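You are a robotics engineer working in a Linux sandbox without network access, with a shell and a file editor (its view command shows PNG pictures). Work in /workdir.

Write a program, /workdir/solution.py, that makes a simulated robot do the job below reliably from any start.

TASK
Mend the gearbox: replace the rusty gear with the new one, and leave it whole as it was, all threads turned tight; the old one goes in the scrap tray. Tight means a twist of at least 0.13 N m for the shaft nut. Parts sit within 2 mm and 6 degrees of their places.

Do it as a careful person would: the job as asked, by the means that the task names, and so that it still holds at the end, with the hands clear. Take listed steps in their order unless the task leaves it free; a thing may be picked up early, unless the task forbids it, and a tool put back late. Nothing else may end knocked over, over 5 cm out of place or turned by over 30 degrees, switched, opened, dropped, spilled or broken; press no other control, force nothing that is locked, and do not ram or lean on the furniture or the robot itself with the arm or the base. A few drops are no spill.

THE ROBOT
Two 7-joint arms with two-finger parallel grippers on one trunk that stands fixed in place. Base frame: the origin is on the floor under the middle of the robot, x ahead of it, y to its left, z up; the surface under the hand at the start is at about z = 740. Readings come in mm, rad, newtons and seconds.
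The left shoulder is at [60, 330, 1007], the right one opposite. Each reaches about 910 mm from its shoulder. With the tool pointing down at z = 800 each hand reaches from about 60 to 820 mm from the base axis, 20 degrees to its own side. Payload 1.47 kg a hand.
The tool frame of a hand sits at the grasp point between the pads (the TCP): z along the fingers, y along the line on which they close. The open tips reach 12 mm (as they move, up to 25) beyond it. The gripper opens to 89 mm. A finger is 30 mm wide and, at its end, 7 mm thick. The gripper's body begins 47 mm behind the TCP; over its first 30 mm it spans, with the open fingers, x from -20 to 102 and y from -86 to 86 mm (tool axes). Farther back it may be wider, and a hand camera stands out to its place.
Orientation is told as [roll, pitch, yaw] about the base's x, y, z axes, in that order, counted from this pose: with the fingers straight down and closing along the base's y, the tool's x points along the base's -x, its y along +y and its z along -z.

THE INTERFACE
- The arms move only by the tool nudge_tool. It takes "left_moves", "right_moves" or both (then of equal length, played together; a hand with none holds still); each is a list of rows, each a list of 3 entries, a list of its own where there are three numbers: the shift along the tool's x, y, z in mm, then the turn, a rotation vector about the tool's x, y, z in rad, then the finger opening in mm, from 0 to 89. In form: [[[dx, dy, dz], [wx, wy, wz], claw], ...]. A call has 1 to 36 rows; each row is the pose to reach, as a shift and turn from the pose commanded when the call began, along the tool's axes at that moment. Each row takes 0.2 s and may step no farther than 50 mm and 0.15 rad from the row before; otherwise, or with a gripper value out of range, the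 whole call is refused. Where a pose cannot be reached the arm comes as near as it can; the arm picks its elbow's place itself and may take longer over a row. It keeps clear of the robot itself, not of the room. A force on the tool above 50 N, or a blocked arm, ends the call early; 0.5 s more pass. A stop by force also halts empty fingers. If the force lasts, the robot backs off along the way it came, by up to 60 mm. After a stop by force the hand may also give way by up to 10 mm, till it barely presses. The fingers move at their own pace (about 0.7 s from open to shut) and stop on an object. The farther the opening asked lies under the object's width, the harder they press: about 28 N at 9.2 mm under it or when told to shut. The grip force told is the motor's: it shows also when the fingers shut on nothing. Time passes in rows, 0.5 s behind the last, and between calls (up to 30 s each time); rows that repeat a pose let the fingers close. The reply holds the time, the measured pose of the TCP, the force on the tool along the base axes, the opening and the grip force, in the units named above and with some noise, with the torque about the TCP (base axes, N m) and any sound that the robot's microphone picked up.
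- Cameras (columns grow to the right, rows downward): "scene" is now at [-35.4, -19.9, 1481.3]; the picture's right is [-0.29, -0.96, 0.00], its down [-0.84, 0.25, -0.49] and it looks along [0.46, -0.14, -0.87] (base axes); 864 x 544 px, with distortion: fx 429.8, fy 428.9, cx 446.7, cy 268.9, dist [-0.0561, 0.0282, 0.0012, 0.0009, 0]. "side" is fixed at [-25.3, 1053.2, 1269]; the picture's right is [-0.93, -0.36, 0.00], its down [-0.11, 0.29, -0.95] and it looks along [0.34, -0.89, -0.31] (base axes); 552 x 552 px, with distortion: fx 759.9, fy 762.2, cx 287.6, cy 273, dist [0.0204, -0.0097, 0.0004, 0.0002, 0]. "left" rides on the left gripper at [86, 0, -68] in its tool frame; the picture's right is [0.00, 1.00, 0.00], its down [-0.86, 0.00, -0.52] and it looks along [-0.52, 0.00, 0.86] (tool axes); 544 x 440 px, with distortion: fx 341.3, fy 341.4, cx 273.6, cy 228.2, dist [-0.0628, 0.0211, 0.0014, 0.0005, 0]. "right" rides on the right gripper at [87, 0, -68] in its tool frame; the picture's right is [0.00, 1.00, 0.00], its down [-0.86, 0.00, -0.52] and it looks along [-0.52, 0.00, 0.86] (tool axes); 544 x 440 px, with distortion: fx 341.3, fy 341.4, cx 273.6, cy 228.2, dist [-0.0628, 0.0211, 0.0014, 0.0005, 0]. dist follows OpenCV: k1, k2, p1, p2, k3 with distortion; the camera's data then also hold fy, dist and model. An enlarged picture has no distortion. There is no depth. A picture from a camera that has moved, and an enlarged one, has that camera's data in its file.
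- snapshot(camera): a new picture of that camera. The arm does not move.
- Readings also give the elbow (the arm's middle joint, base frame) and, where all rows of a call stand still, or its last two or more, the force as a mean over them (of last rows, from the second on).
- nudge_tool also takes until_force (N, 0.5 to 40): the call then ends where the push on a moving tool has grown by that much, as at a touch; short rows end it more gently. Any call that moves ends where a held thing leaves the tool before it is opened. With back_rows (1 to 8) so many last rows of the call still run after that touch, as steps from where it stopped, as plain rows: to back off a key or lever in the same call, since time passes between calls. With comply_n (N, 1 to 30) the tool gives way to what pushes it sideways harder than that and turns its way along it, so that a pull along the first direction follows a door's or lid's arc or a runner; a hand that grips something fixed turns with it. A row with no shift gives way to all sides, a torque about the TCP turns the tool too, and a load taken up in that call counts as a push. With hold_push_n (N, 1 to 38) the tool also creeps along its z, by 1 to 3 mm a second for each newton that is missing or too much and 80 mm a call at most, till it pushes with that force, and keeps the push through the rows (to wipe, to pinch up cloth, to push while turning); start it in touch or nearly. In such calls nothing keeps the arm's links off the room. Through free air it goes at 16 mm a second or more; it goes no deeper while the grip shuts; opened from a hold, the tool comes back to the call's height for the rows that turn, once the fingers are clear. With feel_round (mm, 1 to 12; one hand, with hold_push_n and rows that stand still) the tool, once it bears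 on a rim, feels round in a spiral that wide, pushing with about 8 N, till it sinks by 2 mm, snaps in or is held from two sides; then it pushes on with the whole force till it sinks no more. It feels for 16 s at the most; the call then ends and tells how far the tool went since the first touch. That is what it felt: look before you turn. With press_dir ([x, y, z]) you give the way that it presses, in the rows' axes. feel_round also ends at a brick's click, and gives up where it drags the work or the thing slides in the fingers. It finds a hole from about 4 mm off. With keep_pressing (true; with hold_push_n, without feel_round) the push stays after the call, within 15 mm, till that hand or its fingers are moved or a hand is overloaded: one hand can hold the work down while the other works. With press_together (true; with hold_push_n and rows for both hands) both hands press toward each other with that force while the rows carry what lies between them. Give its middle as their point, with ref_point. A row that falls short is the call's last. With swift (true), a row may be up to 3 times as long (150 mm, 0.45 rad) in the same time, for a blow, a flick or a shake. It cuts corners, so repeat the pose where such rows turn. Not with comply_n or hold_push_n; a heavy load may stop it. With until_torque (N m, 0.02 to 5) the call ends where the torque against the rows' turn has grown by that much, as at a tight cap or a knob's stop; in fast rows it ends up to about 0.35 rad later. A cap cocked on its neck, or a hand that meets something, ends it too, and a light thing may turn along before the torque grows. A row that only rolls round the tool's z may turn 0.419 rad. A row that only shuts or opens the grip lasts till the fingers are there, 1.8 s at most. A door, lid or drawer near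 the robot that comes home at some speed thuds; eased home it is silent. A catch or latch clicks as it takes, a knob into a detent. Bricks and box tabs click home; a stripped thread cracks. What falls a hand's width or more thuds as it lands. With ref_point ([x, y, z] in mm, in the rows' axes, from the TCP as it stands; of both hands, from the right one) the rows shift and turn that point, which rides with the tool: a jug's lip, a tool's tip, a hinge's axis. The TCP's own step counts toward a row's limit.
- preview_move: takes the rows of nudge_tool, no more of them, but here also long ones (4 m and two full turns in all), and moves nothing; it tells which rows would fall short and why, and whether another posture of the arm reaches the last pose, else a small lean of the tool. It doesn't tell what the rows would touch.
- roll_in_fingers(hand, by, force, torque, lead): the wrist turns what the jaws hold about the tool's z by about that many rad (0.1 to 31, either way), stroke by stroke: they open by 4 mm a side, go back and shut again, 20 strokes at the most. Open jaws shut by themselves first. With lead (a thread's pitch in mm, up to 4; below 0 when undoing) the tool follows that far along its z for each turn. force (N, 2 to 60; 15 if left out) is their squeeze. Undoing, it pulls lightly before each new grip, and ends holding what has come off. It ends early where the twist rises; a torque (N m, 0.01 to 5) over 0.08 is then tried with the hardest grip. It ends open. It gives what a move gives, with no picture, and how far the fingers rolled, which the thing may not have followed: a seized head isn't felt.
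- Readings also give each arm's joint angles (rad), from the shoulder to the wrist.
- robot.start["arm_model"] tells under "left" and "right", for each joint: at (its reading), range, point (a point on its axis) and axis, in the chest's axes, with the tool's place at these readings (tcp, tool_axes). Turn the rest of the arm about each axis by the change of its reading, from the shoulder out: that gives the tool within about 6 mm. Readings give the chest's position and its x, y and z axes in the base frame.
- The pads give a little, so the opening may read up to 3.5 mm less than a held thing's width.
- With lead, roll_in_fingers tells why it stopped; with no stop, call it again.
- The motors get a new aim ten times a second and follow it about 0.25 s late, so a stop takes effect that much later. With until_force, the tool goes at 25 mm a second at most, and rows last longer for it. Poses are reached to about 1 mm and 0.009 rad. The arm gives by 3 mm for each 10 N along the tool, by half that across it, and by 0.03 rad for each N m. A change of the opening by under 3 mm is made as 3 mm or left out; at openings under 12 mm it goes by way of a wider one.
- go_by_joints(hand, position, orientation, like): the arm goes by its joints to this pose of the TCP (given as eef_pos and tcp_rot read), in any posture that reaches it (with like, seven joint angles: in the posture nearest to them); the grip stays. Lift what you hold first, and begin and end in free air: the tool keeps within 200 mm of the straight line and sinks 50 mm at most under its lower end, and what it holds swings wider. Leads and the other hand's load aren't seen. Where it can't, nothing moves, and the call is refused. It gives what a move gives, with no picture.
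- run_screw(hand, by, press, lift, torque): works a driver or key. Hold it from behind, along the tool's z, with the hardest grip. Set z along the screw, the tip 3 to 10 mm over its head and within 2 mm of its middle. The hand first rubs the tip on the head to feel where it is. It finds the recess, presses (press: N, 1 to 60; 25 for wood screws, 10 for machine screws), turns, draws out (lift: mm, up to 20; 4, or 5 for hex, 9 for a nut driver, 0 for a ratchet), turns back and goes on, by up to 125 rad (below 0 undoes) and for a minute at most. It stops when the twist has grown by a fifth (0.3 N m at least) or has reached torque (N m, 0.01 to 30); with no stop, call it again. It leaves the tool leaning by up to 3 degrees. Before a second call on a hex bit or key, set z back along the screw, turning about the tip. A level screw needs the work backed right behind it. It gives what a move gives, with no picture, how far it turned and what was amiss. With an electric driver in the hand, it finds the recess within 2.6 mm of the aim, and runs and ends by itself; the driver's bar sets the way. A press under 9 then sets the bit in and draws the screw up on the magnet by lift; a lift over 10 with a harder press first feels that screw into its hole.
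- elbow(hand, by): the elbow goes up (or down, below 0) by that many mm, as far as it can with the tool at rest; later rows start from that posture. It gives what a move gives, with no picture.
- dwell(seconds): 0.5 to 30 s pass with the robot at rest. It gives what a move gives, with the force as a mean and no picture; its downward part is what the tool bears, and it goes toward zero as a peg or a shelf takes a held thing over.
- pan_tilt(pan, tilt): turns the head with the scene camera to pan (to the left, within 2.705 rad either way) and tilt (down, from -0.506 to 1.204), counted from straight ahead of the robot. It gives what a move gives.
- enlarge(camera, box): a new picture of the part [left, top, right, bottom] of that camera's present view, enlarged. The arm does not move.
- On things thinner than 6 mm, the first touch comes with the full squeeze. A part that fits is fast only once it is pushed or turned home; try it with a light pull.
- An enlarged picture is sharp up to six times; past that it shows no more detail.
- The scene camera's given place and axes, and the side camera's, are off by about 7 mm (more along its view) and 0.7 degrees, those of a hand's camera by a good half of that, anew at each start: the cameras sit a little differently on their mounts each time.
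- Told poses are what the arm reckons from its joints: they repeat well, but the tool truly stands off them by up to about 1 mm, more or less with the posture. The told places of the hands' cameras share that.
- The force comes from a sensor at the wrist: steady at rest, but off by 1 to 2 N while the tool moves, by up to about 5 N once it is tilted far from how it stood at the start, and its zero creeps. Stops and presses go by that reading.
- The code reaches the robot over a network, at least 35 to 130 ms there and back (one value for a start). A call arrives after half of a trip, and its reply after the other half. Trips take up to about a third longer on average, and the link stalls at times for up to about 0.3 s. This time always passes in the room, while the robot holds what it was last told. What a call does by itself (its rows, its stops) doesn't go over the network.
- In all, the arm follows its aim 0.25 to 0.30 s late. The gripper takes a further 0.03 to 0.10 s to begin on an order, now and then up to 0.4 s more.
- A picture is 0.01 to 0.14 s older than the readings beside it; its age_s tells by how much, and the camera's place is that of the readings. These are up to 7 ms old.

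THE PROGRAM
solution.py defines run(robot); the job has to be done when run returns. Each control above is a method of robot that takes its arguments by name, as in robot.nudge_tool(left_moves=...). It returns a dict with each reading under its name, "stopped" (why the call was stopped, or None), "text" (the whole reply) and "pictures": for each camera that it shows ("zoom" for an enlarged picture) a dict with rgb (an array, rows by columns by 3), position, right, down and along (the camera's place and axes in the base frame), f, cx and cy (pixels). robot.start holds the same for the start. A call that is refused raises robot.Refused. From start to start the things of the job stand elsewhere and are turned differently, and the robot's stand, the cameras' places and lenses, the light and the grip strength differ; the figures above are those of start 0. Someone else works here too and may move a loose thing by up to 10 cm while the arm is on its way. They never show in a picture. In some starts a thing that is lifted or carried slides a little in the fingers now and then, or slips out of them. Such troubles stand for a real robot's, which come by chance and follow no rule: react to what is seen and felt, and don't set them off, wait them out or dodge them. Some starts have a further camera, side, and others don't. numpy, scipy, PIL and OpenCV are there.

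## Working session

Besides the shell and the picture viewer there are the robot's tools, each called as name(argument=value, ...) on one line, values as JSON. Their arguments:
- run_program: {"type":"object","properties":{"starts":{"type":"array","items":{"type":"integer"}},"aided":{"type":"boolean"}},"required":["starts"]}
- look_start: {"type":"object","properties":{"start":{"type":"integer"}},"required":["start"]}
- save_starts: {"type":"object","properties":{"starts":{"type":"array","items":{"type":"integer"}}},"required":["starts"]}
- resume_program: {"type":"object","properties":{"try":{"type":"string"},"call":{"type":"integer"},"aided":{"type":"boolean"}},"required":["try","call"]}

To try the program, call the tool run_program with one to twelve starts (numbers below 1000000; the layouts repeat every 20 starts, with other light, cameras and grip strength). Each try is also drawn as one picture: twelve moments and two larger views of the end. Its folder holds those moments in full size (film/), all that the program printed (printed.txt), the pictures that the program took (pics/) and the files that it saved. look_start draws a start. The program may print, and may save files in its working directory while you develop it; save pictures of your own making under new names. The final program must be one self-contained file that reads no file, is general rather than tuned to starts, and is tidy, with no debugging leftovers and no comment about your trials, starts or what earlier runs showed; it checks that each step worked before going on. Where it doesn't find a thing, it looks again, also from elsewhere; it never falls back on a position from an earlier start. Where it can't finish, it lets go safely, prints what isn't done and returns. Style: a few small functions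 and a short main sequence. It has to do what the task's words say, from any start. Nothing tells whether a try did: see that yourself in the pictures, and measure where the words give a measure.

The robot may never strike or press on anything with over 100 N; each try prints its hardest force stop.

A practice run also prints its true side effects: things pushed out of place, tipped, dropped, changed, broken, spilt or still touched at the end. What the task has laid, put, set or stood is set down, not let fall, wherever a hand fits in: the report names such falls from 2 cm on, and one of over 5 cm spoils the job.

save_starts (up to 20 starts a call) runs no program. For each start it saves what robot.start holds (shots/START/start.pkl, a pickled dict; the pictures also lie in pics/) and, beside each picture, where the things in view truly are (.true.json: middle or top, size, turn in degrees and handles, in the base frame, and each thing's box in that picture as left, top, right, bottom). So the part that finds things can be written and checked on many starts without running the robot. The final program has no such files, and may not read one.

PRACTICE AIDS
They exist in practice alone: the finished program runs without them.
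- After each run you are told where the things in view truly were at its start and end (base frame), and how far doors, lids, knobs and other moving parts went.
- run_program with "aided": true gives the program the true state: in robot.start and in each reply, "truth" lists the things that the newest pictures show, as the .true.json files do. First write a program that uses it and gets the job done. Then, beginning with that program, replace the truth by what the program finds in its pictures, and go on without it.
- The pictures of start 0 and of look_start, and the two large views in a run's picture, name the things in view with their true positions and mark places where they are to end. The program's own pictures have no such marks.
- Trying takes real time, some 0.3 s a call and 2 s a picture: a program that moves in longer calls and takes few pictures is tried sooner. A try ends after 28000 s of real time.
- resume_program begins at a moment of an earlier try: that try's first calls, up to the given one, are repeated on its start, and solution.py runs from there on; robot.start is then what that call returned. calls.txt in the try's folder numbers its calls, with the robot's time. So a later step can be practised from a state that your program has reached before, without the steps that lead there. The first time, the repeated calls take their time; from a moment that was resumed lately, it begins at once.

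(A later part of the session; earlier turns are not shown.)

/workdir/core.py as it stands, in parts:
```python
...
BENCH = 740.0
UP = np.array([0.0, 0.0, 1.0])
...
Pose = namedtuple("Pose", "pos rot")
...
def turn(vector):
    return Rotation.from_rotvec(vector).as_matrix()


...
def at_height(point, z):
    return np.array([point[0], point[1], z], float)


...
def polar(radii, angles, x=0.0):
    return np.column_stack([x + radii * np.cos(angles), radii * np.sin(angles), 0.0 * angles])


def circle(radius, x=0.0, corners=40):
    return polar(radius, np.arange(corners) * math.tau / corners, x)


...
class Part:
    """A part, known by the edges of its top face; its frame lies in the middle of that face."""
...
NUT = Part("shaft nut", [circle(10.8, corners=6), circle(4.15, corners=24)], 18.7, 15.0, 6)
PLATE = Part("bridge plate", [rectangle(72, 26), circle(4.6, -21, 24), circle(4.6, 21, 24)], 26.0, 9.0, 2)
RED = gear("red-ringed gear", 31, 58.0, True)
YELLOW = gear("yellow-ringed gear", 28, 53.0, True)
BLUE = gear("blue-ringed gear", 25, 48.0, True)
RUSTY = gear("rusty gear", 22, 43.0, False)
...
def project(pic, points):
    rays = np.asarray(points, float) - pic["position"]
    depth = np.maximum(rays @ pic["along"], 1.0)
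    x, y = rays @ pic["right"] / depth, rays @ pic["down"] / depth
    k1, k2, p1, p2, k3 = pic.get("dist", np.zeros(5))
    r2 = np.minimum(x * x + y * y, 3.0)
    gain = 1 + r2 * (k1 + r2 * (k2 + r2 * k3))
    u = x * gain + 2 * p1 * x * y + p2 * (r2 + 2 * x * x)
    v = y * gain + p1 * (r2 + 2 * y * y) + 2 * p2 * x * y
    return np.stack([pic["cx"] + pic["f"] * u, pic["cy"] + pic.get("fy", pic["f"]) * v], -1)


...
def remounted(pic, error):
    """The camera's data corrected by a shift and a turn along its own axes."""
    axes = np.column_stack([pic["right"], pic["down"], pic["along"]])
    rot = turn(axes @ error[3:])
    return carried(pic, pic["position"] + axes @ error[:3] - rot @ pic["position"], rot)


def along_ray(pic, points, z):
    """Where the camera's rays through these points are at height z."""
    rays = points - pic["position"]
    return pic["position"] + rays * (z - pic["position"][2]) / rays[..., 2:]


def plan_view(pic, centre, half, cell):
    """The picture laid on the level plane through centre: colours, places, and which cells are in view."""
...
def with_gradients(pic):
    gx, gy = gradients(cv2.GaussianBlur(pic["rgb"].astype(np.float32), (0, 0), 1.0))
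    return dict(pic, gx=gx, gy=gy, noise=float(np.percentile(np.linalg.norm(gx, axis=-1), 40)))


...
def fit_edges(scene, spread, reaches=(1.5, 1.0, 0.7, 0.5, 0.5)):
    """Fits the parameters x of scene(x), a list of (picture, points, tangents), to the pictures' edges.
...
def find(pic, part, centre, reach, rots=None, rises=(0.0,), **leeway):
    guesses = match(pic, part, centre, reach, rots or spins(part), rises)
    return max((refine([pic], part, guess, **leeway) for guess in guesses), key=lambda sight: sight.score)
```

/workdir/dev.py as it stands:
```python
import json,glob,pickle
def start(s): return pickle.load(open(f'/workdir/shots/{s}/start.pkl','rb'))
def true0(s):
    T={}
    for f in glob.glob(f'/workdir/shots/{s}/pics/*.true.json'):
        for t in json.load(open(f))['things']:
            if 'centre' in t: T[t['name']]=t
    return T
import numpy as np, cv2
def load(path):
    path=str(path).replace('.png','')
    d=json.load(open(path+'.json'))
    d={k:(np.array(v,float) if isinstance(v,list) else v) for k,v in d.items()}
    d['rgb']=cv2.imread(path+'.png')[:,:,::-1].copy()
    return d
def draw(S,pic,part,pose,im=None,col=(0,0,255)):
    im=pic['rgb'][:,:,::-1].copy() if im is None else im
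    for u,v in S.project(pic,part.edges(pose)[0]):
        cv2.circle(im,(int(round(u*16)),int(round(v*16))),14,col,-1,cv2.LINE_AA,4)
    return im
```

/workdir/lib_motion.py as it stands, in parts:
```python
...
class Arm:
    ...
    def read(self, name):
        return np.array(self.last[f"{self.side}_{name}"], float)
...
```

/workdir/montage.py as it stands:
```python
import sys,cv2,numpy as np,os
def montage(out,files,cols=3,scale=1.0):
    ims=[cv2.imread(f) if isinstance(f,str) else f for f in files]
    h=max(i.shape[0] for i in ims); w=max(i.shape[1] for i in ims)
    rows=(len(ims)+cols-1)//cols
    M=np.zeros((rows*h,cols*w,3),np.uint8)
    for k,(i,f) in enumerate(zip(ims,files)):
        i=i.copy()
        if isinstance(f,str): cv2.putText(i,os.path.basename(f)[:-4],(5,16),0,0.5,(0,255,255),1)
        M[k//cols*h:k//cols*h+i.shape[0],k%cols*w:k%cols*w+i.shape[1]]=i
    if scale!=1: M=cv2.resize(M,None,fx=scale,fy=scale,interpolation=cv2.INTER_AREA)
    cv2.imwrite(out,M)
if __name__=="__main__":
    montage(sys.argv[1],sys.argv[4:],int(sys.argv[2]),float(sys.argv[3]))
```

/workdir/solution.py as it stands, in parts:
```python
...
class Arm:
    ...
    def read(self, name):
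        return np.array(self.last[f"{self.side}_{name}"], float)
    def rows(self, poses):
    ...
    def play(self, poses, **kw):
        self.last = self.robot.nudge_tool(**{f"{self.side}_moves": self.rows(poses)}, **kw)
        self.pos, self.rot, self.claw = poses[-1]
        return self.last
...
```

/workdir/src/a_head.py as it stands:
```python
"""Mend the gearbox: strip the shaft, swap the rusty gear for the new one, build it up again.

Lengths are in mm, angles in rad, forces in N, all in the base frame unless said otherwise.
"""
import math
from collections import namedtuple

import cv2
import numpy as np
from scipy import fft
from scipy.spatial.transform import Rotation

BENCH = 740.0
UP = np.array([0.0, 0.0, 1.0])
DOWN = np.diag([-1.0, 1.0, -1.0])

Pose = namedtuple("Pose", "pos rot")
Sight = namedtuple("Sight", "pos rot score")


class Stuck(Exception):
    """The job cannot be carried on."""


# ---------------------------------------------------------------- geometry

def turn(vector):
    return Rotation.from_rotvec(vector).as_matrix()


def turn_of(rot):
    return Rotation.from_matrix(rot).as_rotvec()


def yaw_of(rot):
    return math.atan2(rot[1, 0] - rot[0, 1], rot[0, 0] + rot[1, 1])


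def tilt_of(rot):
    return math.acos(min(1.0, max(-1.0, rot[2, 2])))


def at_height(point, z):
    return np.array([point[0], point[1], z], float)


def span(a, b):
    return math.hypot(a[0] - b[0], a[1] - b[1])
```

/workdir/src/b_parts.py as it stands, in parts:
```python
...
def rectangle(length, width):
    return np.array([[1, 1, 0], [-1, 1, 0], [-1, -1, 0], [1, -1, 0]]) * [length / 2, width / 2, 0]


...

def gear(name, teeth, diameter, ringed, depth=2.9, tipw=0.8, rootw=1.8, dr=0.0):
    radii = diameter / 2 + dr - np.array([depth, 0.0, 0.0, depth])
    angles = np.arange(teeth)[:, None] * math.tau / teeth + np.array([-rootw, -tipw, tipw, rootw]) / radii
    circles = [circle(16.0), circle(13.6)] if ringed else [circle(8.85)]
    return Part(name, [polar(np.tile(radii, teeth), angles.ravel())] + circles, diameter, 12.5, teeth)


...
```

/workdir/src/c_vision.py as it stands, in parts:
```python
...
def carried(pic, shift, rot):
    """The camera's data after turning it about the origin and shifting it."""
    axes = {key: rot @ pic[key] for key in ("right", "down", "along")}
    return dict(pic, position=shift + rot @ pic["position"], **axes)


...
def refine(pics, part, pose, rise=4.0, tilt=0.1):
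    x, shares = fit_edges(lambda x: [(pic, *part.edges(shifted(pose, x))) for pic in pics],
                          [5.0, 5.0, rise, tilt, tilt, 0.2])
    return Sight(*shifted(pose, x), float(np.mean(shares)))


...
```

View /workdir/mine/m.jpg

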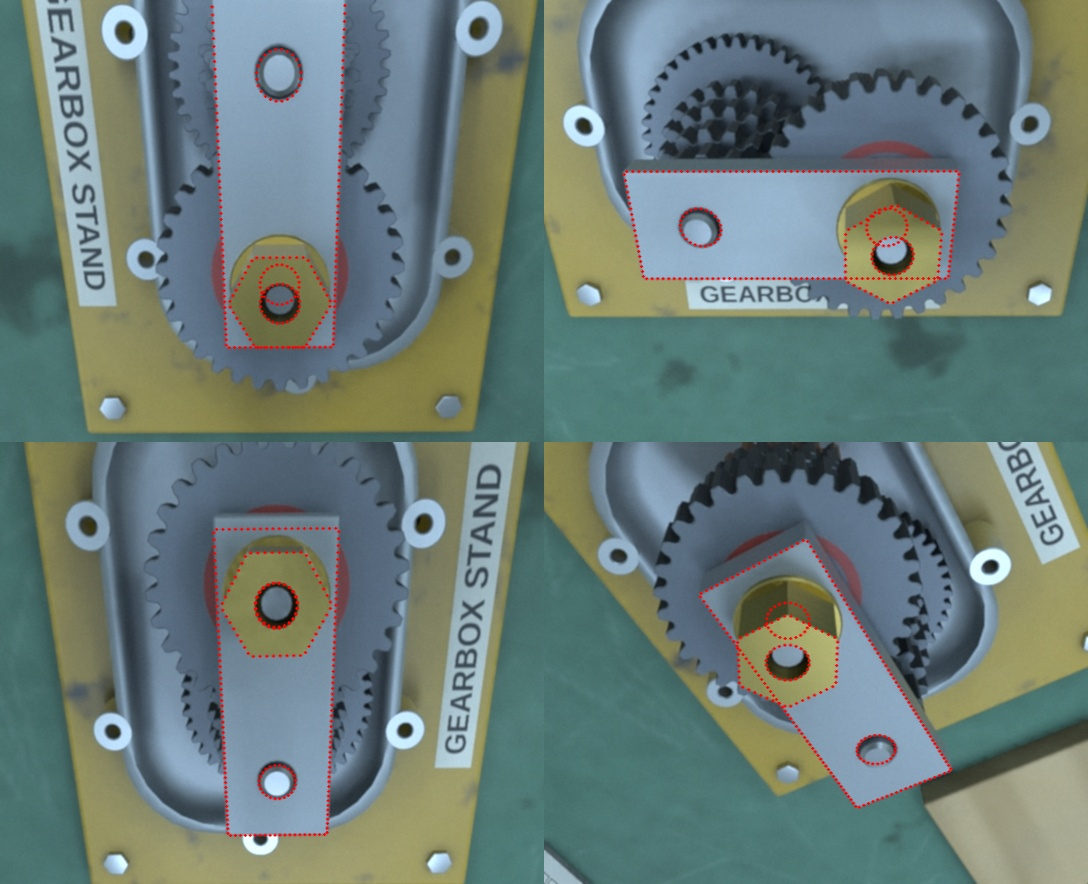

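```bash
cd /workdir; cat > t3.py <<'EOF'
import core as S, time
from core import *
from dev import *
from montage import montage
np.set_printoptions(precision=3,suppress=True,linewidth=150)
P=lambda n,r='006': with_gradients(load('runs/%s_start4/pics/%03d_zoom'%(r,n)))
pics=[P(n) for n in (5,8,12,15)]+[P(n,'003') for n in (6,16,19)]+[P(5,'004')]
ns=[find(p,NUT,np.array([465,-81,856.]),15,rises=(0,6),tilt=0.02) for p in pics]
from scipy.optimize import least_squares
pix=[project(p,n.pos) for p,n in zip(pics,ns)]
def res(x): return np.concatenate([(project(remounted(p,x[:6]),x[6:])-u) for p,u in zip(pics,pix)]+[x[3:6]/0.007])
r=least_squares(res,[0,0,0,0,0,0,465,-81,856.]); print(r.x,r.fun)
e0=r.x[:6]
class Pt:
    def __init__(s,p,t): s.points,s.tangents=p,t
    edges=Part.edges
def nutm(a,b):
    p=NUT.points.copy(); p[:-24]*=1+a/10.8; p[-24:]*=1+b/4.15; return Pt(p,NUT.tangents)
def platem(a,b,c):
    p=PLATE.points.copy(); p[:-48]*=[1+a/72,1+b/26,1]; p[-24:]=(p[-24:]-[21,0,0])*(1+c/4.6)+[21,0,0]
    k=np.r_[0:len(p)-48,len(p)-24:len(p)]
    return Pt(p[k],PLATE.tangents[k])
def scene(x):
    out=[]
    c=r.x[6:]+x[6:9]; Rz=turn(UP*(x[9]+math.pi/2))
    for p in pics:
        q=remounted(p,e0+x[:6])
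        out.append((q,*nutm(0.45+x[10],0.15+x[11]).edges(Pose(c,turn(UP*x[15])))))
        out.append((q,*platem(*x[12:15]).edges(Pose(c+Rz@[21,0,-15],Rz))))
    return out
x,sh=fit_edges(scene,[4,4,4,.01,.01,.01,3,3,3,.02,.5,.5,1,1,.5,.05],(1.5,1,1,.7,.5,.5,.4))
print(e0+x[:6],r.x[6:]+x[6:9],x[9],'nut',11.25+x[10],4.3+x[11],'plate',x[12:15]+[72,26,4.6],np.array(sh))
E=e0+x[:6]; np.save('mine/E4.npy',E)
for part,N,D,lst in [(RED,31,58,[(P(85),(275,-151,752.5)),(P(70),(465,-81,831.5)),(P(75),(465,-81,831.5))]),(YELLOW,28,53,[(P(105),(275,-71,752.5)),(P(90),(465,-81,818.5))]),(BLUE,25,48,[(P(135,'009'),(276,-2,752.5)),(P(109),(465,-81,805.5))]),(RUSTY,22,43,[(P(139,'009'),(465,-81,792.5))])]:
  for p,c in lst:
    q=remounted(p,E); s=find(q,part,np.array(c),10,rises=(0,4),tilt=0.01)
    pos=along_ray(q,s.pos,c[2]); k=np.linalg.norm(pos-q['position'])/np.linalg.norm(s.pos-q['position'])
    def mod(x):
        radii=D/2*k+x[3]-np.array([2.9+x[4],0,0,2.9+x[4]])
        ang=np.arange(N)[:,None]*math.tau/N+np.array([-1.8-x[6],-.8-x[5],.8+x[5],1.8+x[6]])/radii
        L=polar(np.tile(radii,N),ang.ravel()); T=np.roll(L,-1,0)-L
        pts=[L+T*.5]; ts=[T]
        for r0,d in ((16,x[7]),(13.6,x[8]),(8.85,x[9])):
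            L=circle(r0*k+d); T=np.roll(L,-1,0)-L; pts.append(L+T/2); ts.append(T)
        T=np.vstack(ts)
        return Pt(np.vstack(pts),T/np.linalg.norm(T,axis=1)[:,None])
    x,sh=fit_edges(lambda x:[(q,*mod(x).edges(Pose(pos+[x[0],x[1],0],turn(UP*x[2])@s.rot)))],[1,1,.05,.5,.5,.5,.5,.5,.5,.5],(.7,.5,.5,.4))
    print(part.name,s.pos,round(s.score,2),pos[:2]+x[:2],'R,depth,tip,root,rings',x[3:]+[D/2*k,2.9,.8,1.8,16*k,13.6*k,8.85*k],round(sh[0],2))
EOF
python3 t3.py
```

```text
[ -0.664 -12.121  25.202  -0.001  -0.003   0.003 465.852 -81.482 833.685] [-0.579 -0.089 -0.135 -0.656  0.647  0.294 -0.667 -0.309  0.321  0.173 -0.44  -0.349  0.599  0.436  0.155  0.356 -0.175 -0.487  0.43 ]
[ -0.406 -11.385  24.225  -0.001  -0.006   0.003] [465.85  -81.518 834.843] 0.002559096941100229 nut 10.980081270593718 4.264208751746556 plate [71.355 25.471  4.804] [0.986 0.828 0.888 0.776 0.875 0.758 0.997 0.868 1.    0.833 0.958 0.782 0.889 0.295 1.    0.437]
red-ringed gear [ 276.349 -145.804  755.718] 0.24 [ 276.365 -146.571] R,depth,tip,root,rings [29.78   2.859  0.802  1.801 16.444 13.984  9.068] 0.17
red-ringed gear [466.186 -75.953 833.684] 0.25 [466.183 -76.486] R,depth,tip,root,rings [29.536  2.722  0.811  1.812 16.312 13.86   8.79 ] 0.2
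red-ringed gear [455.941 -79.076 830.884] 0.12 [456.119 -77.982] R,depth,tip,root,rings [28.56   2.926  0.938  1.931 15.976 13.466  8.778] 0.08
yellow-ringed gear [275.656 -65.407 756.027] 0.25 [275.657 -66.229] R,depth,tip,root,rings [27.332  2.898  0.799  1.8   16.49  14.017  9.153] 0.17
yellow-ringed gear [466.054 -75.563 823.413] 0.28 [466.051 -76.666] R,depth,tip,root,rings [27.802  3.007  0.816  1.82  16.642 14.151  9.284] 0.23
blue-ringed gear [276.63   -0.046 746.038] 0.23 [276.613   1.653] R,depth,tip,root,rings [22.726  2.924  0.783  1.782 15.166 12.914  8.416] 0.23
blue-ringed gear [467.181 -78.154 801.626] 0.24 [467.105 -77.489] R,depth,tip,root,rings [23.35   2.867  0.849  1.847 15.461 13.25   8.551] 0.22
rusty gear [466.109 -83.453 796.879] 0.27 [466.101 -83.986] R,depth,tip,root,rings [22.36   2.884  0.893  1.894 16.391 14.274  9.135] 0.24
```

```bash
cd /workdir; sed -i 's|+\[x\[3:6\]/0.007\])|+[x[3:6]/0.007,[(x[8]-855.8)*100]])|; s|\.01,3,3,3,\.02|.01,3,3,.001,.02|' t3.py; python3 t3.py
```

```text
[ -0.616  -0.889   6.207  -0.003  -0.004   0.003 465.871 -81.475 855.8  ] [-0.543 -0.12  -0.038 -0.549  0.555  0.325 -0.346 -0.481  0.177  0.186 -0.643 -0.517  0.585  0.837  0.172  0.247 -0.4   -0.556  0.44  -0.   ]
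[-0.326 -0.628  6.291 -0.001 -0.006  0.004] [465.868 -81.504 855.8  ] 0.001669846605188372 nut 10.983090145645845 4.260863705318761 plate [71.329 25.475  4.806] [0.986 0.828 0.915 0.776 0.861 0.764 0.982 0.879 1.    0.845 0.958 0.754 0.528 0.285 1.    0.432]
red-ringed gear [ 276.34  -150.789  755.975] 0.98 [ 276.361 -151.645] R,depth,tip,root,rings [29.654  2.852  0.912  1.905 16.45  13.948  9.088] 0.92
red-ringed gear [466.153 -80.669 834.78 ] 0.92 [466.141 -81.491] R,depth,tip,root,rings [29.664  2.858  1.016  2.006 16.426 13.92   9.096] 0.88
red-ringed gear [465.72  -79.053 833.1  ] 0.7 [465.751 -80.863] R,depth,tip,root,rings [29.735  2.986  0.875  1.874 16.396 13.861  8.385] 0.71
yellow-ringed gear [275.716 -70.264 756.329] 0.97 [275.713 -71.17 ] R,depth,tip,root,rings [27.186  2.845  0.919  1.912 16.516 13.921  9.132] 0.92
yellow-ringed gear [466.109 -80.459 822.693] 0.85 [466.111 -81.409] R,depth,tip,root,rings [27.292  2.925  1.037  2.028 16.484 13.89   9.016] 0.86
blue-ringed gear [276.857  -1.306 756.572] 0.94 [276.889  -2.343] R,depth,tip,root,rings [24.7    2.826  0.928  1.921 16.523 13.878  9.127] 0.93
blue-ringed gear [465.961 -80.815 810.077] 0.72 [465.954 -81.777] R,depth,tip,root,rings [24.78   2.852  1.08   2.07  16.502 13.906  9.048] 0.76
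rusty gear [466.289 -81.435 798.721] 0.65 [466.272 -81.935] R,depth,tip,root,rings [22.316  2.968  1.091  2.074 16.651 14.28   9.122] 0.43
```

```bash
cd /workdir; python3 - <<'EOF'
s=open('src/b_parts.py').read()
s=s[:s.index('def gear(')]+'''def gear(name, teeth, width, ringed):
    radii = width / 2 + np.array([-2.2, 0.7, 0.7, -2.2])
    angles = np.arange(teeth)[:, None] * math.tau / teeth + np.array([-1.95, -0.95, 0.95, 1.95]) / radii
    face = [polar(np.tile(radii, teeth), angles.ravel())] + ([circle(16.5), circle(13.9)] if ringed else [])
    return Part(name, [loop - 0.5 * UP for loop in face] + ([] if ringed else [circle(9.1)]), width, 13.0, teeth)


NUT = Part("shaft nut", [circle(10.97, corners=6), circle(4.25, corners=24)], 19.0, 15.0, 6)
PLATE = Part("bridge plate", [rectangle(71.4, 25.5), circle(4.8, -21, 24), circle(4.8, 21, 24)], 26.0, 9.0, 2)
RED = gear("red-ringed gear", 31, 58.0, True)
YELLOW = gear("yellow-ringed gear", 28, 53.0, True)
BLUE = gear("blue-ringed gear", 25, 48.0, True)
RUSTY = gear("rusty gear", 22, 43.0, False)
NEW = gear("new gear", 22, 43.0, False)


'''
open('src/b_parts.py','w').write(s)
EOF
cat src/[abc]_*.py > core.py
cat > t4.py <<'EOF'
from core import *
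from dev import *
np.set_printoptions(precision=2,suppress=True,linewidth=200)
def hues(c):
    l=np.log(c+6); return l[...,0]-l[...,1], l[...,1]-l[...,2]
for s in range(20):
    d=start(s); T=true0(s); g=np.array(T['bridge plate']['centre']); p=d['pictures']['scene']
    def col(P,h=6):
        c=plan_view(p,np.array(P,float),h,2)[0].reshape(-1,3); c=np.median(c,0); return '%5.2f %5.2f %3d |'%(*hues(c),c[1])
    n=np.array(T['new gear']['centre'])
    print('%2d'%s,'mat',col(at_height(g+[-170,0,0],740),20),'stain',col(at_height(g+[-185,-160,0],740)),'stand',col(at_height(g+[-35,85,0],750),4),'board',col(T['spare gear board']['centre'],20),'tray',col(at_height(T['scrap tray']['centre'],744),20),'gear',col(n+[0,14,7],2),'off',col(at_height(g+[-275,30,0],740)))
EOF
python3 t4.py
```

```text
 0 mat -0.35  0.10  77 | stain -0.28  0.10  58 | stand  0.11  0.60 100 | board  0.09  0.22 116 | tray  0.77  0.02  47 | gear  0.06  0.17 100 | off -0.06 -0.07  58 |
 1 mat -0.29  0.14  93 | stain -0.25  0.15  75 | stand  0.17  0.73 109 | board  0.14  0.27 117 | tray  0.84  0.07  52 | gear  0.00  0.03  69 | off  0.00  0.06  54 |
 2 mat -0.36  0.08  91 | stain -0.36  0.09  78 | stand  0.08  0.45 109 | board  0.09  0.20 112 | tray  0.76  0.01  48 | gear  0.02  0.13  95 | off -0.06  0.00  62 |
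 3 mat -0.37  0.03 103 | stain -0.35  0.03  92 | stand  0.09  0.57 137 | board  0.06  0.15 142 | tray  0.74 -0.05  65 | gear -0.09 -0.10 139 | off -0.09 -0.05  77 |
 4 mat -0.30  0.13  99 | stain -0.26  0.14  74 | stand  0.15  0.61 137 | board  0.12  0.24 147 | tray  0.79  0.06  64 | gear  0.10  0.19 118 | off -0.03  0.07  75 |
 5 mat -0.29  0.12 100 | stain -0.25  0.12  71 | stand  0.16  0.64 118 | board  0.12  0.23 126 | tray  0.79  0.04  57 | gear -0.02 -0.01 131 | off -0.01  0.05  70 |
 6 mat -0.30  0.16  96 | stain -0.25  0.16  67 | stand  0.16  0.68 120 | board  0.13  0.28 127 | tray  0.81  0.08  51 | gear -0.02  0.02 125 | off -0.02  0.09  66 |
 7 mat -0.34  0.15 115 | stain -0.33  0.15 101 | stand  0.13  0.71 133 | board  0.10  0.27 135 | tray  0.77  0.07  62 | gear -0.06 -0.01  72 | off -0.04  0.05  77 |
 8 mat -0.37  0.08  97 | stain -0.32  0.08  71 | stand  0.09  0.58 124 | board  0.06  0.19 130 | tray  0.72 -0.01  55 | gear -0.03  0.04 117 | off -0.10 -0.09  71 |
 9 mat -0.39  0.08  88 | stain -0.33  0.07  66 | stand  0.09  0.65 119 | board  0.05  0.20 130 | tray  0.72  0.00  57 | gear -0.09  0.03  76 | off -0.10  0.03  67 |
10 mat -0.27  0.14  84 | stain -0.23  0.16  65 | stand  0.18  0.65 107 | board  0.15  0.27 122 | tray  0.81  0.07  59 | gear -0.01 -0.02 133 | off -0.01 -0.02  61 |
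11 mat -0.32  0.13  81 | stain -0.28  0.12  70 | stand  0.15  0.66 116 | board  0.12  0.24 123 | tray  0.79  0.05  52 | gear -0.05 -0.04 136 | off -0.04 -0.04  58 |
12 mat -0.33  0.11  96 | stain -0.27  0.10  66 | stand  0.13  0.59 125 | board  0.09  0.22 135 | tray  0.78  0.03  59 | gear  0.08  0.20 107 | off -0.05  0.05  71 |
13 mat -0.34  0.10  91 | stain -0.29  0.10  64 | stand  0.11  0.58 116 | board  0.09  0.22 122 | tray  0.77  0.01  50 | gear  0.09  0.20 102 | off -0.05 -0.07  65 |
14 mat -0.32  0.13 110 | stain -0.29  0.13  95 | stand  0.14  0.66 141 | board  0.11  0.25 140 | tray  0.75  0.05  58 | gear -0.05 -0.04 143 | off -0.04  0.08  75 |
15 mat -0.33  0.10  91 | stain -0.08  0.00 112 | stand  0.13  0.63 112 | board  0.10  0.21 126 | tray  0.77  0.01  65 | gear -0.02 -0.01 130 | off -0.06 -0.06  65 |
16 mat -0.38  0.08  84 | stain -0.35  0.06  77 | stand  0.09  0.68 103 | board  0.05  0.20 118 | tray  0.72 -0.00  54 | gear -0.10 -0.08 132 | off -0.11 -0.09  63 |
17 mat -0.35  0.11  86 | stain -0.27  0.10  67 | stand  0.11  0.65 109 | board  0.08  0.22 126 | tray  0.75  0.02  58 | gear -0.05 -0.03 117 | off -0.07  0.04  83 |
18 mat -0.35  0.10  88 | stain -0.34  0.10  81 | stand  0.11  0.66 105 | board  0.08  0.22 104 | tray  0.74  0.02  49 | gear -0.00  0.04  62 | off -0.08 -0.07  65 |
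19 mat -0.37  0.09  83 | stain -0.31  0.09  58 | stand  0.10  0.70  94 | board  0.06  0.22 111 | tray  0.76  0.03  45 | gear -0.09 -0.02 105 | off -0.09  0.02  47 |
```

```bash
cd /workdir; cat > src/d_colour.py <<'EOF'
# ---------------------------------------------------------------- things known by their colour

def materials(pic, centre, half, cell):
    """A plan view sorted into mat, yellow paint, wood and red plastic; the mat sets the colour cast."""
    colours, places, seen = plan_view(pic, centre, half, cell)
    red, green, blue = np.log(cv2.GaussianBlur(colours, (0, 0), 0.7) + 6).transpose(2, 0, 1)
    warm, yellow = red - green, green - blue
    greenish = seen & (warm < -0.22)
    if greenish.sum() > 0.05 * seen.sum():
        warm = warm - np.clip(np.median(warm[greenish]) + 0.33, -0.12, 0.12)
        yellow = yellow - np.clip(np.median(yellow[greenish]) - 0.11, -0.15, 0.15)
    masks = {"mat": warm < -0.19, "red": warm > 0.5,
             "paint": (np.abs(warm - 0.14) < 0.2) & (yellow > 0.37),
             "wood": (np.abs(warm - 0.14) < 0.11) & (np.abs(yellow - 0.26) < 0.13)}
    return {name: (mask & seen).astype(np.float32) for name, mask in masks.items()}, places


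def box_stencil(length, width, yaw, cell, half):
    steps = np.arange(-round(half / cell), round(half / cell) + 1) * cell
    local = (steps[:, None] + 1j * steps) * np.exp(-1j * yaw)
    return ((np.abs(local.real) <= length / 2) & (np.abs(local.imag) <= width / 2)).astype(np.float32)


def ring_stencil(inner, outer, cell):
    steps = np.arange(-round(outer / cell), round(outer / cell) + 1) * cell
    radii = np.hypot(steps[:, None], steps)
    return ((radii >= inner) & (radii <= outer)).astype(np.float32)


def cover(mask, stencil):
    """The share of the stencil that the mask covers, for each place of the stencil."""
    return cv2.filter2D(mask, -1, stencil / stencil.sum(), borderType=cv2.BORDER_CONSTANT)


def peak(scores, places, least):
    best = np.unravel_index(scores.argmax(), scores.shape)
    return places[best] if scores[best] >= least else None


def spot_stand(pic):
    """The middle of the gearbox stand: a yellow frame with mat around it."""
    masks, places = materials(pic, np.array([550.0, 0.0, BENCH + 10]), 750, 5.0)
    scores = []
    for yaw in np.arange(0, math.pi, math.pi / 16):
        core, case, stand, near, far = (box_stencil(200 + more, 150 + more, yaw, 5.0, 170)
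                                        for more in (-90, -50, -5, 15, 50))
        scores.append(cover(masks["paint"], stand - case) - cover(masks["paint"] + masks["mat"], core)
                      + 0.5 * cover(masks["mat"], far - near))
    return peak(np.max(scores, 0), places, 0.7)


def spot_new_gear(pic):
    """The new gear: a small steel disc with the wooden board around it."""
    masks, places = materials(pic, np.array([550.0, 0.0, BENCH + PEG_TOP]), 750, 2.5)
    steel = 1 - np.clip(sum(masks.values()), 0, 1)
    scores = np.minimum(cover(steel, ring_stencil(8, 19, 2.5)), 0.6) + 2 * cover(masks["wood"], ring_stencil(30, 44, 2.5))
    return peak(scores, places, 2.1)


def spot_tray(pic, centre=(550.0, 0.0), half=750, cell=4.0):
    """The middle of the tray's opening: the widest red patch."""
    masks, places = materials(pic, at_height(centre, BENCH + TRAY_RIM), half, cell)
    red = masks["red"].astype(np.uint8)
    cv2.drawContours(red, cv2.findContours(red, cv2.RETR_EXTERNAL, cv2.CHAIN_APPROX_SIMPLE)[0], -1, 1, cv2.FILLED)
    room = cv2.distanceTransform(red, cv2.DIST_L2, 5) * cell
    if room.max() < 48:
        return None
    middle = (room > room.max() - 8) & (np.linalg.norm(places - peak(room, places, 0), axis=-1) < 70)
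    return places[middle].mean(0)


EOF
cat src/[abcd]_*.py > core.py; echo "PEG_TOP=33.; TRAY_RIM=35." >> core.py
cat > t5.py <<'EOF'
from core import *
import core
from dev import *
import time
np.set_printoptions(precision=0,suppress=True,linewidth=200)
op=core.peak
def pk(scores,places,least):
    b=op(scores,places,-9); far=np.linalg.norm(places-b,axis=-1)>110
    print('(%.2f %.2f)'%(scores.max(),scores[far].max()),end=' '); return op(scores,places,least)
core.peak=pk
for s in range(20):
    d=start(s); T=true0(s); p=d['pictures']['scene']; t=time.time(); print(s,end=' ')
    for f,n in ((spot_stand,'bridge plate'),(spot_new_gear,'new gear'),(spot_tray,'scrap tray')):
        r=f(p); print(None if r is None else (r-T[n]['centre'])[:2],end=' | ')
    print('%.2f'%(time.time()-t))
EOF
python3 t5.py
```

```text
0 (1.12 0.57) [  5. -15.] | (2.60 2.15) [ -4. -10.] | (68.00 28.78) [-5. -8.] | 0.63
1 (1.05 0.47) [15.  5.] | (2.60 2.13) [-5.  4.] | (67.11 23.18) [1. 8.] | 0.38
2 (1.05 0.50) [30. -5.] | (2.60 2.14) [ 8. -6.] | (68.73 20.00) [14.  2.] | 0.49
3 (1.06 0.53) [25. -5.] | (2.60 2.00) [ 4. -4.] | (65.51 12.00) [3. 3.] | 0.51
4 (1.10 0.56) [ -5. -10.] | (2.60 2.00) [-18. -10.] | (68.00 28.78) [-15.  -3.] | 0.49
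5 (1.11 0.56) [-15.  10.] | (2.60 2.16) [-18.   3.] | (64.73 16.00) [-12.  18.] | 0.51
6 (1.06 0.55) [5. 0.] | (2.60 2.12) [-8. -6.] | (65.51 20.00) [-2.  4.] | 0.49
7 (1.03 0.48) [10.  0.] | (2.08 2.07) None | (67.11 28.00) [10.  8.] | 0.49
8 (1.11 0.56) [10. -5.] | (2.60 2.16) [ -4. -10.] | (66.34 20.00) [ 1. -0.] | 0.49
9 (1.08 0.55) [0. 5.] | (2.60 2.17) [-3.  6.] | (68.00 20.00) [-2.  9.] | 0.51
10 (1.13 0.56) [0. 0.] | (2.60 2.09) [-8. -4.] | (58.36 29.58) [-4. 33.] | 0.51
11 (1.13 0.54) [0. 5.] | (2.60 2.25) [-2.  2.] | (63.93 12.00) [-1. 15.] | 0.50
12 (1.09 0.53) [ -5. -10.] | (2.60 2.13) [-12. -13.] | (67.11 20.00) [-6.  0.] | 0.48
13 (1.14 0.55) [ 15. -10.] | (2.60 2.22) [  2. -15.] | (67.11 29.58) [ 6. -8.] | 0.40
14 (1.11 0.51) [ 5. 10.] | (2.60 2.16) [3. 2.] | (67.15 24.79) [ 2. 13.] | 0.36
15 (1.07 0.56) [ 10. -10.] | (2.60 2.25) [-2. -8.] | None | 0.36
16 (1.12 0.55) [15. 15.] | (2.60 2.24) [ 6. 12.] | (66.36 28.79) [ 4. 28.] | 0.41
17 (1.07 0.53) [0. 5.] | (2.60 2.02) [-11.   6.] | (67.11 24.00) [-7.  9.] | 0.43
18 (1.10 0.59) [30.  5.] | (2.60 2.14) [18. 16.] | (67.11 30.36) [8. 3.] | 0.49
19 (1.05 0.44) [-10.   5.] | (2.60 2.00) [-12.   4.] | (70.36 20.79) [-10.  10.] | 0.49
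```

```bash
cd /workdir; sed -i 's/return peak(scores, places, 2.1)/return peak(scores, places, 2.35)/' src/d_colour.py
python3 - <<'EOF'
s=open('/workdir/src/a_head.py').read()
s=s.replace('''BENCH = 740.0
''','''BENCH = 740.0
# Heights above the bench.
NUT_TOP, STUD_TOP, PEG_TOP, TRAY_RIM, TRAY_FLOOR = 115.8, 113.0, 33.0, 35.0, 4.0
LEAD = 1.25
STROKE = math.radians(300)
TIGHT = 0.19
REACH = 675.0
''').replace('''

# ---------------------------------------------------------------- geometry''','''

class Mishap(Exception):
    """A step went wrong and may be tried again."""


# ---------------------------------------------------------------- geometry''')
s+='''def wrapped(angle, period=math.tau):
    return math.remainder(angle, period)


def spin(yaw):
    return turn(UP * yaw)


def lean_of(rot):
    """The rotation vector that tips the vertical onto the frame's z."""
    return turn_of(rot @ spin(-yaw_of(rot)))


def compose(a, b):
    return Pose(a.pos + a.rot @ b.pos, a.rot @ b.rot)


def inverse(pose):
    return Pose(-pose.rot.T @ pose.pos, pose.rot.T)


'''
open('/workdir/src/a_head.py','w').write(s)
EOF
cat > src/e_arm.py <<'EOF'
# ---------------------------------------------------------------- an arm

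def tip_reach(opening):
    """How far the fingertips, which swing on 55 mm links, stand beyond the TCP."""
    return math.sqrt(55.0 ** 2 - (opening / 2 - 9.0) ** 2) - 30.0


class Arm:
    """One arm and its camera. A hand's pose has z up and x away from the camera; its tool axes are rot @ DOWN."""

    def __init__(self, robot, side):
        self.robot, self.side, self.reply = robot, side, robot.start
        self.sign = 1 if side == "left" else -1
        self.shoulder = np.array([60.0, 330.0 * self.sign])
        self.aim, self.claw = self.pose(), min(89.0, float(self.read("opening")))
        self.camera = carried(robot.start["pictures"][side], *inverse(self.aim))
        self.mount, self.calibrated = np.zeros(6), False
        self.load, self.hold, self.resting = None, None, False

    def read(self, name):
        return np.array(self.reply[f"{self.side}_{name}"], float)

    def pose(self):
        return Pose(self.read("eef_pos"), Rotation.from_euler("xyz", self.read("tcp_rot")).as_matrix())

    def reaches(self, point):
        return span(point, self.shoulder) < REACH

    def bearing(self, point):
        return math.atan2(point[1] - self.shoulder[1], point[0] - self.shoulder[0])

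    def wrist(self, pose):
        """The angle of the last joint at this pose."""
        return wrapped(self.sign * (yaw_of(pose.rot) - self.bearing(pose.pos)) - math.pi)

    def heading(self, pose):
        """The pose's yaw, counted on through the wrist's range without a jump."""
        return self.bearing(pose.pos) + self.sign * (self.wrist(pose) + math.pi)

    def jump(self, pose):
        """Goes by the joints to a pose in free air, with the elbow up."""
        like = [-self.sign * self.bearing(pose.pos), -0.1, 0.0, 2.0, 0.0, 1.2, self.wrist(pose)]
        self.reply = self.robot.go_by_joints(hand=self.side, position=pose.pos.tolist(), like=like,
                                             orientation=[0.0, 0.0, yaw_of(pose.rot)])
        self.aim, self.resting = self.pose(), False

    def rest(self):
        if not self.resting:
            self.move(at_height(self.aim.pos, max(self.aim.pos[2], BENCH + 220)))
            self.jump(Pose(np.array([300.0, 480.0 * self.sign, BENCH + 380]), spin(self.sign * math.pi / 2)))
            self.resting = True

    def rows(self, waypoints, step):
        """Even steps from the present aim through the waypoints, each a (position, rot, opening)."""
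        rows, start = [], self.aim
        for pos, rot, claw in waypoints:
            end = Pose(pos, rot)
            yaw, swing = self.heading(start), self.heading(end) - self.heading(start)
            lean, tip = lean_of(start.rot), lean_of(rot) - lean_of(start.rot)
            way = pos - start.pos
            only_rolls = np.linalg.norm(way) < 3 and span(pos, start.pos) < 0.01 and np.linalg.norm(tip) < 1e-4
            count = math.ceil(max(1, np.linalg.norm(way) / step,
                                  (abs(swing) + np.linalg.norm(tip)) / (0.41 if only_rolls else 0.145)))
            rows += [(start.pos + way * k, turn(lean + tip * k) @ spin(yaw + swing * k), claw)
                     for k in np.arange(1, count + 1) / count]
            start = end
        return rows

    def play(self, rows, **options):
        """Runs the rows; tells whether a touch or a twist ended them early."""
        for first in range(0, len(rows), 36):
            batch, axes = rows[first:first + 36], self.aim.rot @ DOWN
            moves = [[(axes.T @ (pos - self.aim.pos)).tolist(), turn_of(axes.T @ rot @ DOWN).tolist(), float(claw)]
                     for pos, rot, claw in batch]
            self.reply = self.robot.nudge_tool(**{f"{self.side}_moves": moves}, **options)
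            self.aim, self.claw = Pose(*batch[-1][:2]), batch[-1][2]
            stopped = self.reply["stopped"]
            short = np.linalg.norm(self.pose().pos - self.aim.pos) > 4
            if stopped or short or "hold_push_n" in options:
                self.aim = self.pose()
            self.check_load()
            if (stopped or short) and not options:
                raise Mishap(stopped or f"the {self.side} hand fell short")
            if stopped:
                return True
        return False

    def follow(self, waypoints, step=45.0, **options):
        return self.play(self.rows(waypoints, step), **options)

    def move(self, pos, rot=None, claw=None, **options):
        return self.follow([(pos, self.aim.rot if rot is None else rot, self.claw if claw is None else claw)], **options)

    def feel(self, pos, force, rot=None):
        """Goes slowly toward pos; tells whether something was touched."""
        return self.move(pos, rot, step=4.0, until_force=force)

    def check_load(self):
        if self.load and self.read("opening") < self.load.width - 5:
            part, self.load = self.load, None
            raise Mishap(f"the {part.name} is not in the fingers")

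    def release(self):
        part, self.load = self.load, None
        claw = part.width + 12
        self.follow([(*self.aim, claw), (self.aim.pos + 25 * self.aim.rot[:, 2], self.aim.rot, claw)])

    def snapshot(self):
        return remounted(self.robot.snapshot(camera=self.side)["pictures"][self.side], self.mount)

    def zoom(self, point, half):
        """An enlarged picture that shows about half mm to each side of the point."""
        camera = remounted(carried(self.camera, *self.pose()), self.mount)
        pixels = project(camera, point + circle(half))
        size = np.array(camera["rgb"].shape[1::-1])
        low = np.clip(pixels.min(0), 0, size - 40)
        high = np.clip(pixels.max(0), low + 40, size)
        reply = self.robot.enlarge(camera=self.side, box=[int(value) for value in (*low, *high)])
        return with_gradients(remounted(reply["pictures"]["zoom"], self.mount))


EOF
cat > src/f_job.py <<'EOF'
# ---------------------------------------------------------------- the bench

class Bench:
    """What is known about the work place."""

    def __init__(self, robot):
        self.robot = robot
        self.arms = [Arm(robot, "left"), Arm(robot, "right")]
        self.fitter = None
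        self.top = BENCH
        self.gearbox, self.yaw = None, math.pi / 2
        self.seats, self.where = {}, {}

    def use(self, arm):
        """Gives this arm the bench to itself."""
        for other in self.arms:
            if other is not arm:
                other.rest()
        arm.resting = False
        return arm

    def arm_for(self, point):
        return self.fitter if self.fitter.reaches(point) else min(self.arms, key=lambda arm: span(point, arm.shoulder))

    def across(self, arm):
        """The hand's turn in which the fingers close across the line of the two shafts."""
        side = arm.sign * math.pi / 2
        return spin(side + wrapped(self.yaw - side, math.pi))

    def headroom(self, point):
        """The height at which a hand with a part in it passes over everything at this place."""
        return self.top + float(np.interp(span(point, self.gearbox), [105, 175], [155, 95]))

    def scene(self):
        return self.robot.snapshot(camera="scene")["pictures"]["scene"]


def travel(bench, arm, goal, claw=None):
    """Up, over and down to the goal."""
    start, claw = arm.aim, arm.claw if claw is None else claw
    if span(start.pos, goal.pos) < 3 and np.linalg.norm(turn_of(start.rot.T @ goal.rot)) < 0.05:
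        arm.move(*goal, claw)
        return
    rows = arm.rows([(at_height(goal.pos, max(goal.pos[2], bench.headroom(goal.pos))), goal.rot, claw)], 34.0)
    over = [(at_height(pos, max(pos[2], bench.headroom(pos))), rot, claw) for pos, rot, _ in rows]
    if start.pos[2] < bench.headroom(start.pos) - 3:
        over.insert(0, (at_height(start.pos, bench.headroom(start.pos)), start.rot, arm.claw))
    arm.follow(over + [(*goal, claw)] * bool(goal.pos[2] < over[-1][0][2]), step=49.0)


def view_pose(bench, point, rot, beyond=50.0, above=80.0):
    """A pose from which the hand's camera looks down on the point, with the fingers that far beyond it."""
    pos = point + beyond * rot[:, 0]
    return Pose(at_height(pos, max(point[2] + above, bench.headroom(pos))), rot)


def overviews(bench):
    """Pictures of the bench, from more and more places."""
    yield bench.scene()
    for pan, tilt in ((0.0, 1.0), (0.5, 0.9), (-0.5, 0.9)):
        bench.robot.pan_tilt(pan=pan, tilt=tilt)
        yield bench.scene()
    bench.robot.pan_tilt(pan=0.0, tilt=1.0)
    for arm in bench.arms[::-1]:
        for y in (380.0, 100.0):
            bench.use(arm).rest()
            arm.jump(Pose(np.array([400.0, y * arm.sign, BENCH + 380]), spin(arm.sign * math.pi / 2)))
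            yield arm.snapshot()


def spot(bench, finder, name):
    for pic in overviews(bench):
        place = finder(pic)
        if place is not None:
            return place
    raise Stuck(f"the {name} was not found")


# ---------------------------------------------------------------- calibration

def solve_mount(views, top=None):
    """The camera's mounting error that makes several (picture, sight) of one part agree, and the part's place."""
    def misses(x):
        gaps = [x[:6] / [2.0, 2.0, 5.0, 0.006, 0.006, 0.006], [0.0 if top is None else (x[8] - top) / 0.2]]
        for pic, sight in views:
            true = remounted(pic, x[:6])
            distance = np.linalg.norm(sight.pos - pic["position"])
            gaps.append((project(true, x[6:]) - project(pic, sight.pos)) * distance / pic["f"] / 0.2)
            gaps.append([(np.linalg.norm(x[6:] - true["position"]) - distance) / 1.5])
        return np.concatenate(gaps)

    result = least_squares(misses, np.concatenate([np.zeros(6), views[0][1].pos]), x_scale="jac")
    if np.abs(result.fun).max() > 6:
        raise Mishap("the views of the part disagree")
    return result.x[:6], result.x[6:]


def calibrate(bench, arm, part, place):
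    """Calibrates the hand's camera on a part: looks at it from both sides and touches its top."""
    arm.mount, views = np.zeros(6), []
    near, far = bench.across(arm), bench.across(arm) @ spin(math.pi)
    travel(bench, arm, view_pose(bench, place, near, 20, 140), claw=50)
    first = find(arm.zoom(place, 75), part, place, 65, rises=(-20, -10, 0, 10), tilt=0.02)
    place = first.pos
    for rot, beyond, above in ((near, 50, 80), (near, 0, 45), (far, 0, 45), (far, 50, 80)):
        arm.move(*view_pose(bench, place, rot, beyond, above))
        pic = arm.zoom(place, part.radius + 25)
        sight = find(pic, part, place, 15, rises=(-6, 0, 6), tilt=0.02)
        if min(first.score, sight.score) < 0.5:
            raise Mishap(f"the {part.name} was not seen")
        views.append((pic, sight))
    _, place = solve_mount(views)
    arm.move(place + UP * (tip_reach(0) + 14), claw=0)
    if not arm.feel(place + UP * (tip_reach(0) - 14), 3.0):
        raise Mishap(f"the {part.name} was not felt")
    top = arm.pose().pos[2] - tip_reach(0)
    arm.move(arm.aim.pos + 20 * UP)
    arm.mount, place = solve_mount(views, top)
    arm.calibrated = True
    pics = [remounted(pic, arm.mount) for pic, _ in views]
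    bench.where[part] = Pose(place, refine(pics, part, Pose(place, views[0][1].rot), tilt=1e-3).rot)
    LOG("calibrated", arm.side, arm.mount, place, [round(s.score, 2) for _, s in views])


def survey_gearbox(bench):
    """Finds the gearbox and notes where each part sits."""
    bench.gearbox = spot(bench, spot_stand, "gearbox")
    arm = bench.fitter = bench.use(min(bench.arms, key=lambda arm: span(bench.gearbox, arm.shoulder)))
    calibrate(bench, arm, NUT, at_height(bench.gearbox, BENCH + NUT_TOP))
    nut = bench.where[NUT]
    under = nut.pos - NUT.height * UP
    arm.move(*view_pose(bench, under, arm.aim.rot, 30, 110), claw=50)
    plate = find(arm.zoom(under, 62), PLATE, under, 25, rise=0.5, tilt=1e-3)
    LOG("plate", plate.pos, plate.score, span(plate.pos, under))
    if plate.score < 0.4 or abs(span(plate.pos, under) - 21) > 2:
        raise Mishap("the bridge plate was not seen")
    bench.top, bench.gearbox, bench.yaw = nut.pos[2] - NUT_TOP, plate.pos, yaw_of(plate.rot)
    outward = spin(bench.yaw + math.pi * (plate.rot[:, 0] @ (under - plate.pos) < 0))
    bench.seats = {NUT: nut, PLATE: Pose(under - 21 * outward[:, 0], outward)}
    for level, part in enumerate((RED, YELLOW, BLUE, RUSTY)):
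        bench.seats[part] = Pose(under - UP * (PLATE.height + level * part.height), outward)
    bench.where.update(bench.seats)
    bench.seats[NEW] = bench.seats[RUSTY]


EOF
sed -i 's/^from scipy import fft$/from scipy import fft\nfrom scipy.optimize import least_squares/' src/a_head.py
cat > dbg.py <<'EOF'

# ================= debugging only
np.set_printoptions(precision=3, suppress=True, linewidth=200)
_LOG = open("log.txt", "w")
def LOG(*a):
    print(*a, file=_LOG, flush=True)
def TRUTH(r, name):
    for t in r.get("truth") or []:
        if t["name"] == name and "centre" in t: return t["centre"], t["yaw"], t["tilt"]
class Spy:
    def __init__(self, robot):
        self._r = robot; self.n = 0; self.start = robot.start; self.Refused = robot.Refused; self.seen = {}
    def __getattr__(self, name):
        f = getattr(self._r, name)
        def call(**kw):
            r = f(**kw); self.n += 1
            side = "left" if "left_moves" in kw else "right" if "right_moves" in kw else kw.get("hand")
            if side:
                LOG("  #%d" % self.n, name[:5], side[0], len(kw.get(side + "_moves", [])), {k: v for k, v in kw.items() if k[:5] in ("until", "hold_", "feel_")} or "", "t%.1f" % r["time"],
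                    *[f"{k}{r[side + '_' + n]}".replace(" ", "") for k, n in zip("p r F T o".split(), ["eef_pos", "tcp_rot", "wrist_force", "ft_torque", "opening"])], "j7", r[side + "_joint angles"][6], (r["stopped"] or "")[:90],
                    *[l for l in r["text"].split("\n") if not l.startswith(("time", "left_", "right_", "chest", "head pan", "stopped")) and "joints allow" not in l])
                for n in ("shaft nut", "bridge plate", "red-ringed gear", "yellow-ringed gear", "blue-ringed gear", "rusty gear", "new gear", "scrap tray", "spare gear board"):
                    t = TRUTH(r, n)
                    if t and t != self.seen.get(n):
                        o = self.seen.get(n)
                        if o is None or np.abs(np.array(t[0]) - o[0]).max() > 1 or abs(t[1] - o[1]) > 1 or abs(t[2] - o[2]) > 1:
                            self.seen[n] = t; LOG("      TRUE", n, *t)
            else:
                LOG("  #%d" % self.n, name, kw.get("camera", ""))
            return r
        return call
EOF
cat > exp.py <<'EOF'

def run(robot):
    r = robot.snapshot(camera="right"); r2 = robot.snapshot(camera="left")
    robot.start["pictures"].update(right=r["pictures"]["right"], left=r2["pictures"]["left"])
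    robot.start.update({k: v for k, v in robot.dwell(seconds=0.5).items() if k != "pictures"})
    robot = Spy(robot)
    b = Bench(robot); arm = b.fitter = b.arms[1]
    arm.mount = np.array([-0.326, -0.628, 6.291, -0.001, -0.006, 0.004])
    b.gearbox = np.array([465.9, -60.5, 841]); S = np.array([465.9, -81.5, 740])
    Y = b.across(arm)
    def get(part, p, gap):
        travel(b, arm, view_pose(b, p, Y), claw=part.width + 14)
        s = find(arm.zoom(p, part.radius + 12), part, p, 10, tilt=0.02); LOG(part.name, s.pos, yaw_of(s.rot), s.score)
        rot = spin(yaw_of(Y) + wrapped(yaw_of(s.rot) - yaw_of(Y), part.pitch))
        g = at_height(s.pos, 740 + gap + tip_reach(part.width))
        travel(b, arm, Pose(g + 16 * UP, rot)); arm.feel(g, 6)
        arm.move(g, claw=part.width - 12); arm.load = part
        arm.hold = compose(inverse(arm.pose()), Pose(at_height(s.pos, 740 + part.height), rot))
    def check(part):
        e = compose(arm.pose(), arm.hold)
        s = find(arm.zoom(e.pos, part.radius + 7), part, e.pos, 6, rots=[e.rot], rises=(-6, -3, 0))
        LOG("inhand", s.pos - e.pos, turn_of(s.rot @ e.rot.T), s.score, s.pos)
        arm.hold = compose(inverse(arm.pose()), s)
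    get(PLATE, np.array([340, -81, 749.]), 1.5)
    travel(b, arm, Pose(S + [0, 21, 155], Y)); check(PLATE)
    goal = compose(Pose(S + [0, 21, 101], Y), inverse(arm.hold))
    arm.move(goal.pos + 24 * UP, goal.rot)
    arm.feel(goal.pos - 3 * UP, 10); LOG("gap", arm.pose().pos - goal.pos)
    arm.release()
    get(NUT, np.array([340, -160, 755.]), 3)
    travel(b, arm, Pose(S + [0, 0, 155], spin(0))); check(NUT)
    hold = Pose(arm.hold.pos, np.eye(3))
    goal = compose(Pose(S + [0, 0, 116], spin(0)), inverse(hold))
    arm.move(goal.pos + 15 * UP, goal.rot)
    arm.feel(goal.pos, 6); LOG("gap", arm.pose().pos - goal.pos)
    z = arm.aim.pos[2] - goal.pos[2]
    rows = [(*compose(Pose(S + [0, 0, 116 + z - 1.0 - 1.04 * k / 13], spin(-STROKE * k / 13)), inverse(hold)), 7) for k in range(0, 14)]
    try:
        arm.play(rows, until_torque=0.1)
    except robot.Refused as e:
        LOG(e); arm.play(rows, until_torque=0.1, swift=True)
    arm.load = None
    for n in range(9):
        z = max(z - 1.04, 0)
        p = S + [0, 0, 101 + 3 + 25 + z]
        arm.follow([(*arm.aim, 30), (p, spin(-STROKE), 30), (p, spin(0), 30), (p, spin(0), 7)])
        N = 13 if z > 2.5 else 26
        if arm.play([(p - UP * 1.04 * k / N, spin(-STROKE * k / N), 7) for k in range(1, N + 1)], until_torque=0.06): break
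    for n in range(22):
        arm.play([(arm.aim.pos, arm.aim.rot @ spin(-0.05), 7)])
EOF
cat src/[a-f]_*.py dbg.py exp.py > solution.py; python3 -c "import solution"
```

```text
(no output)
```

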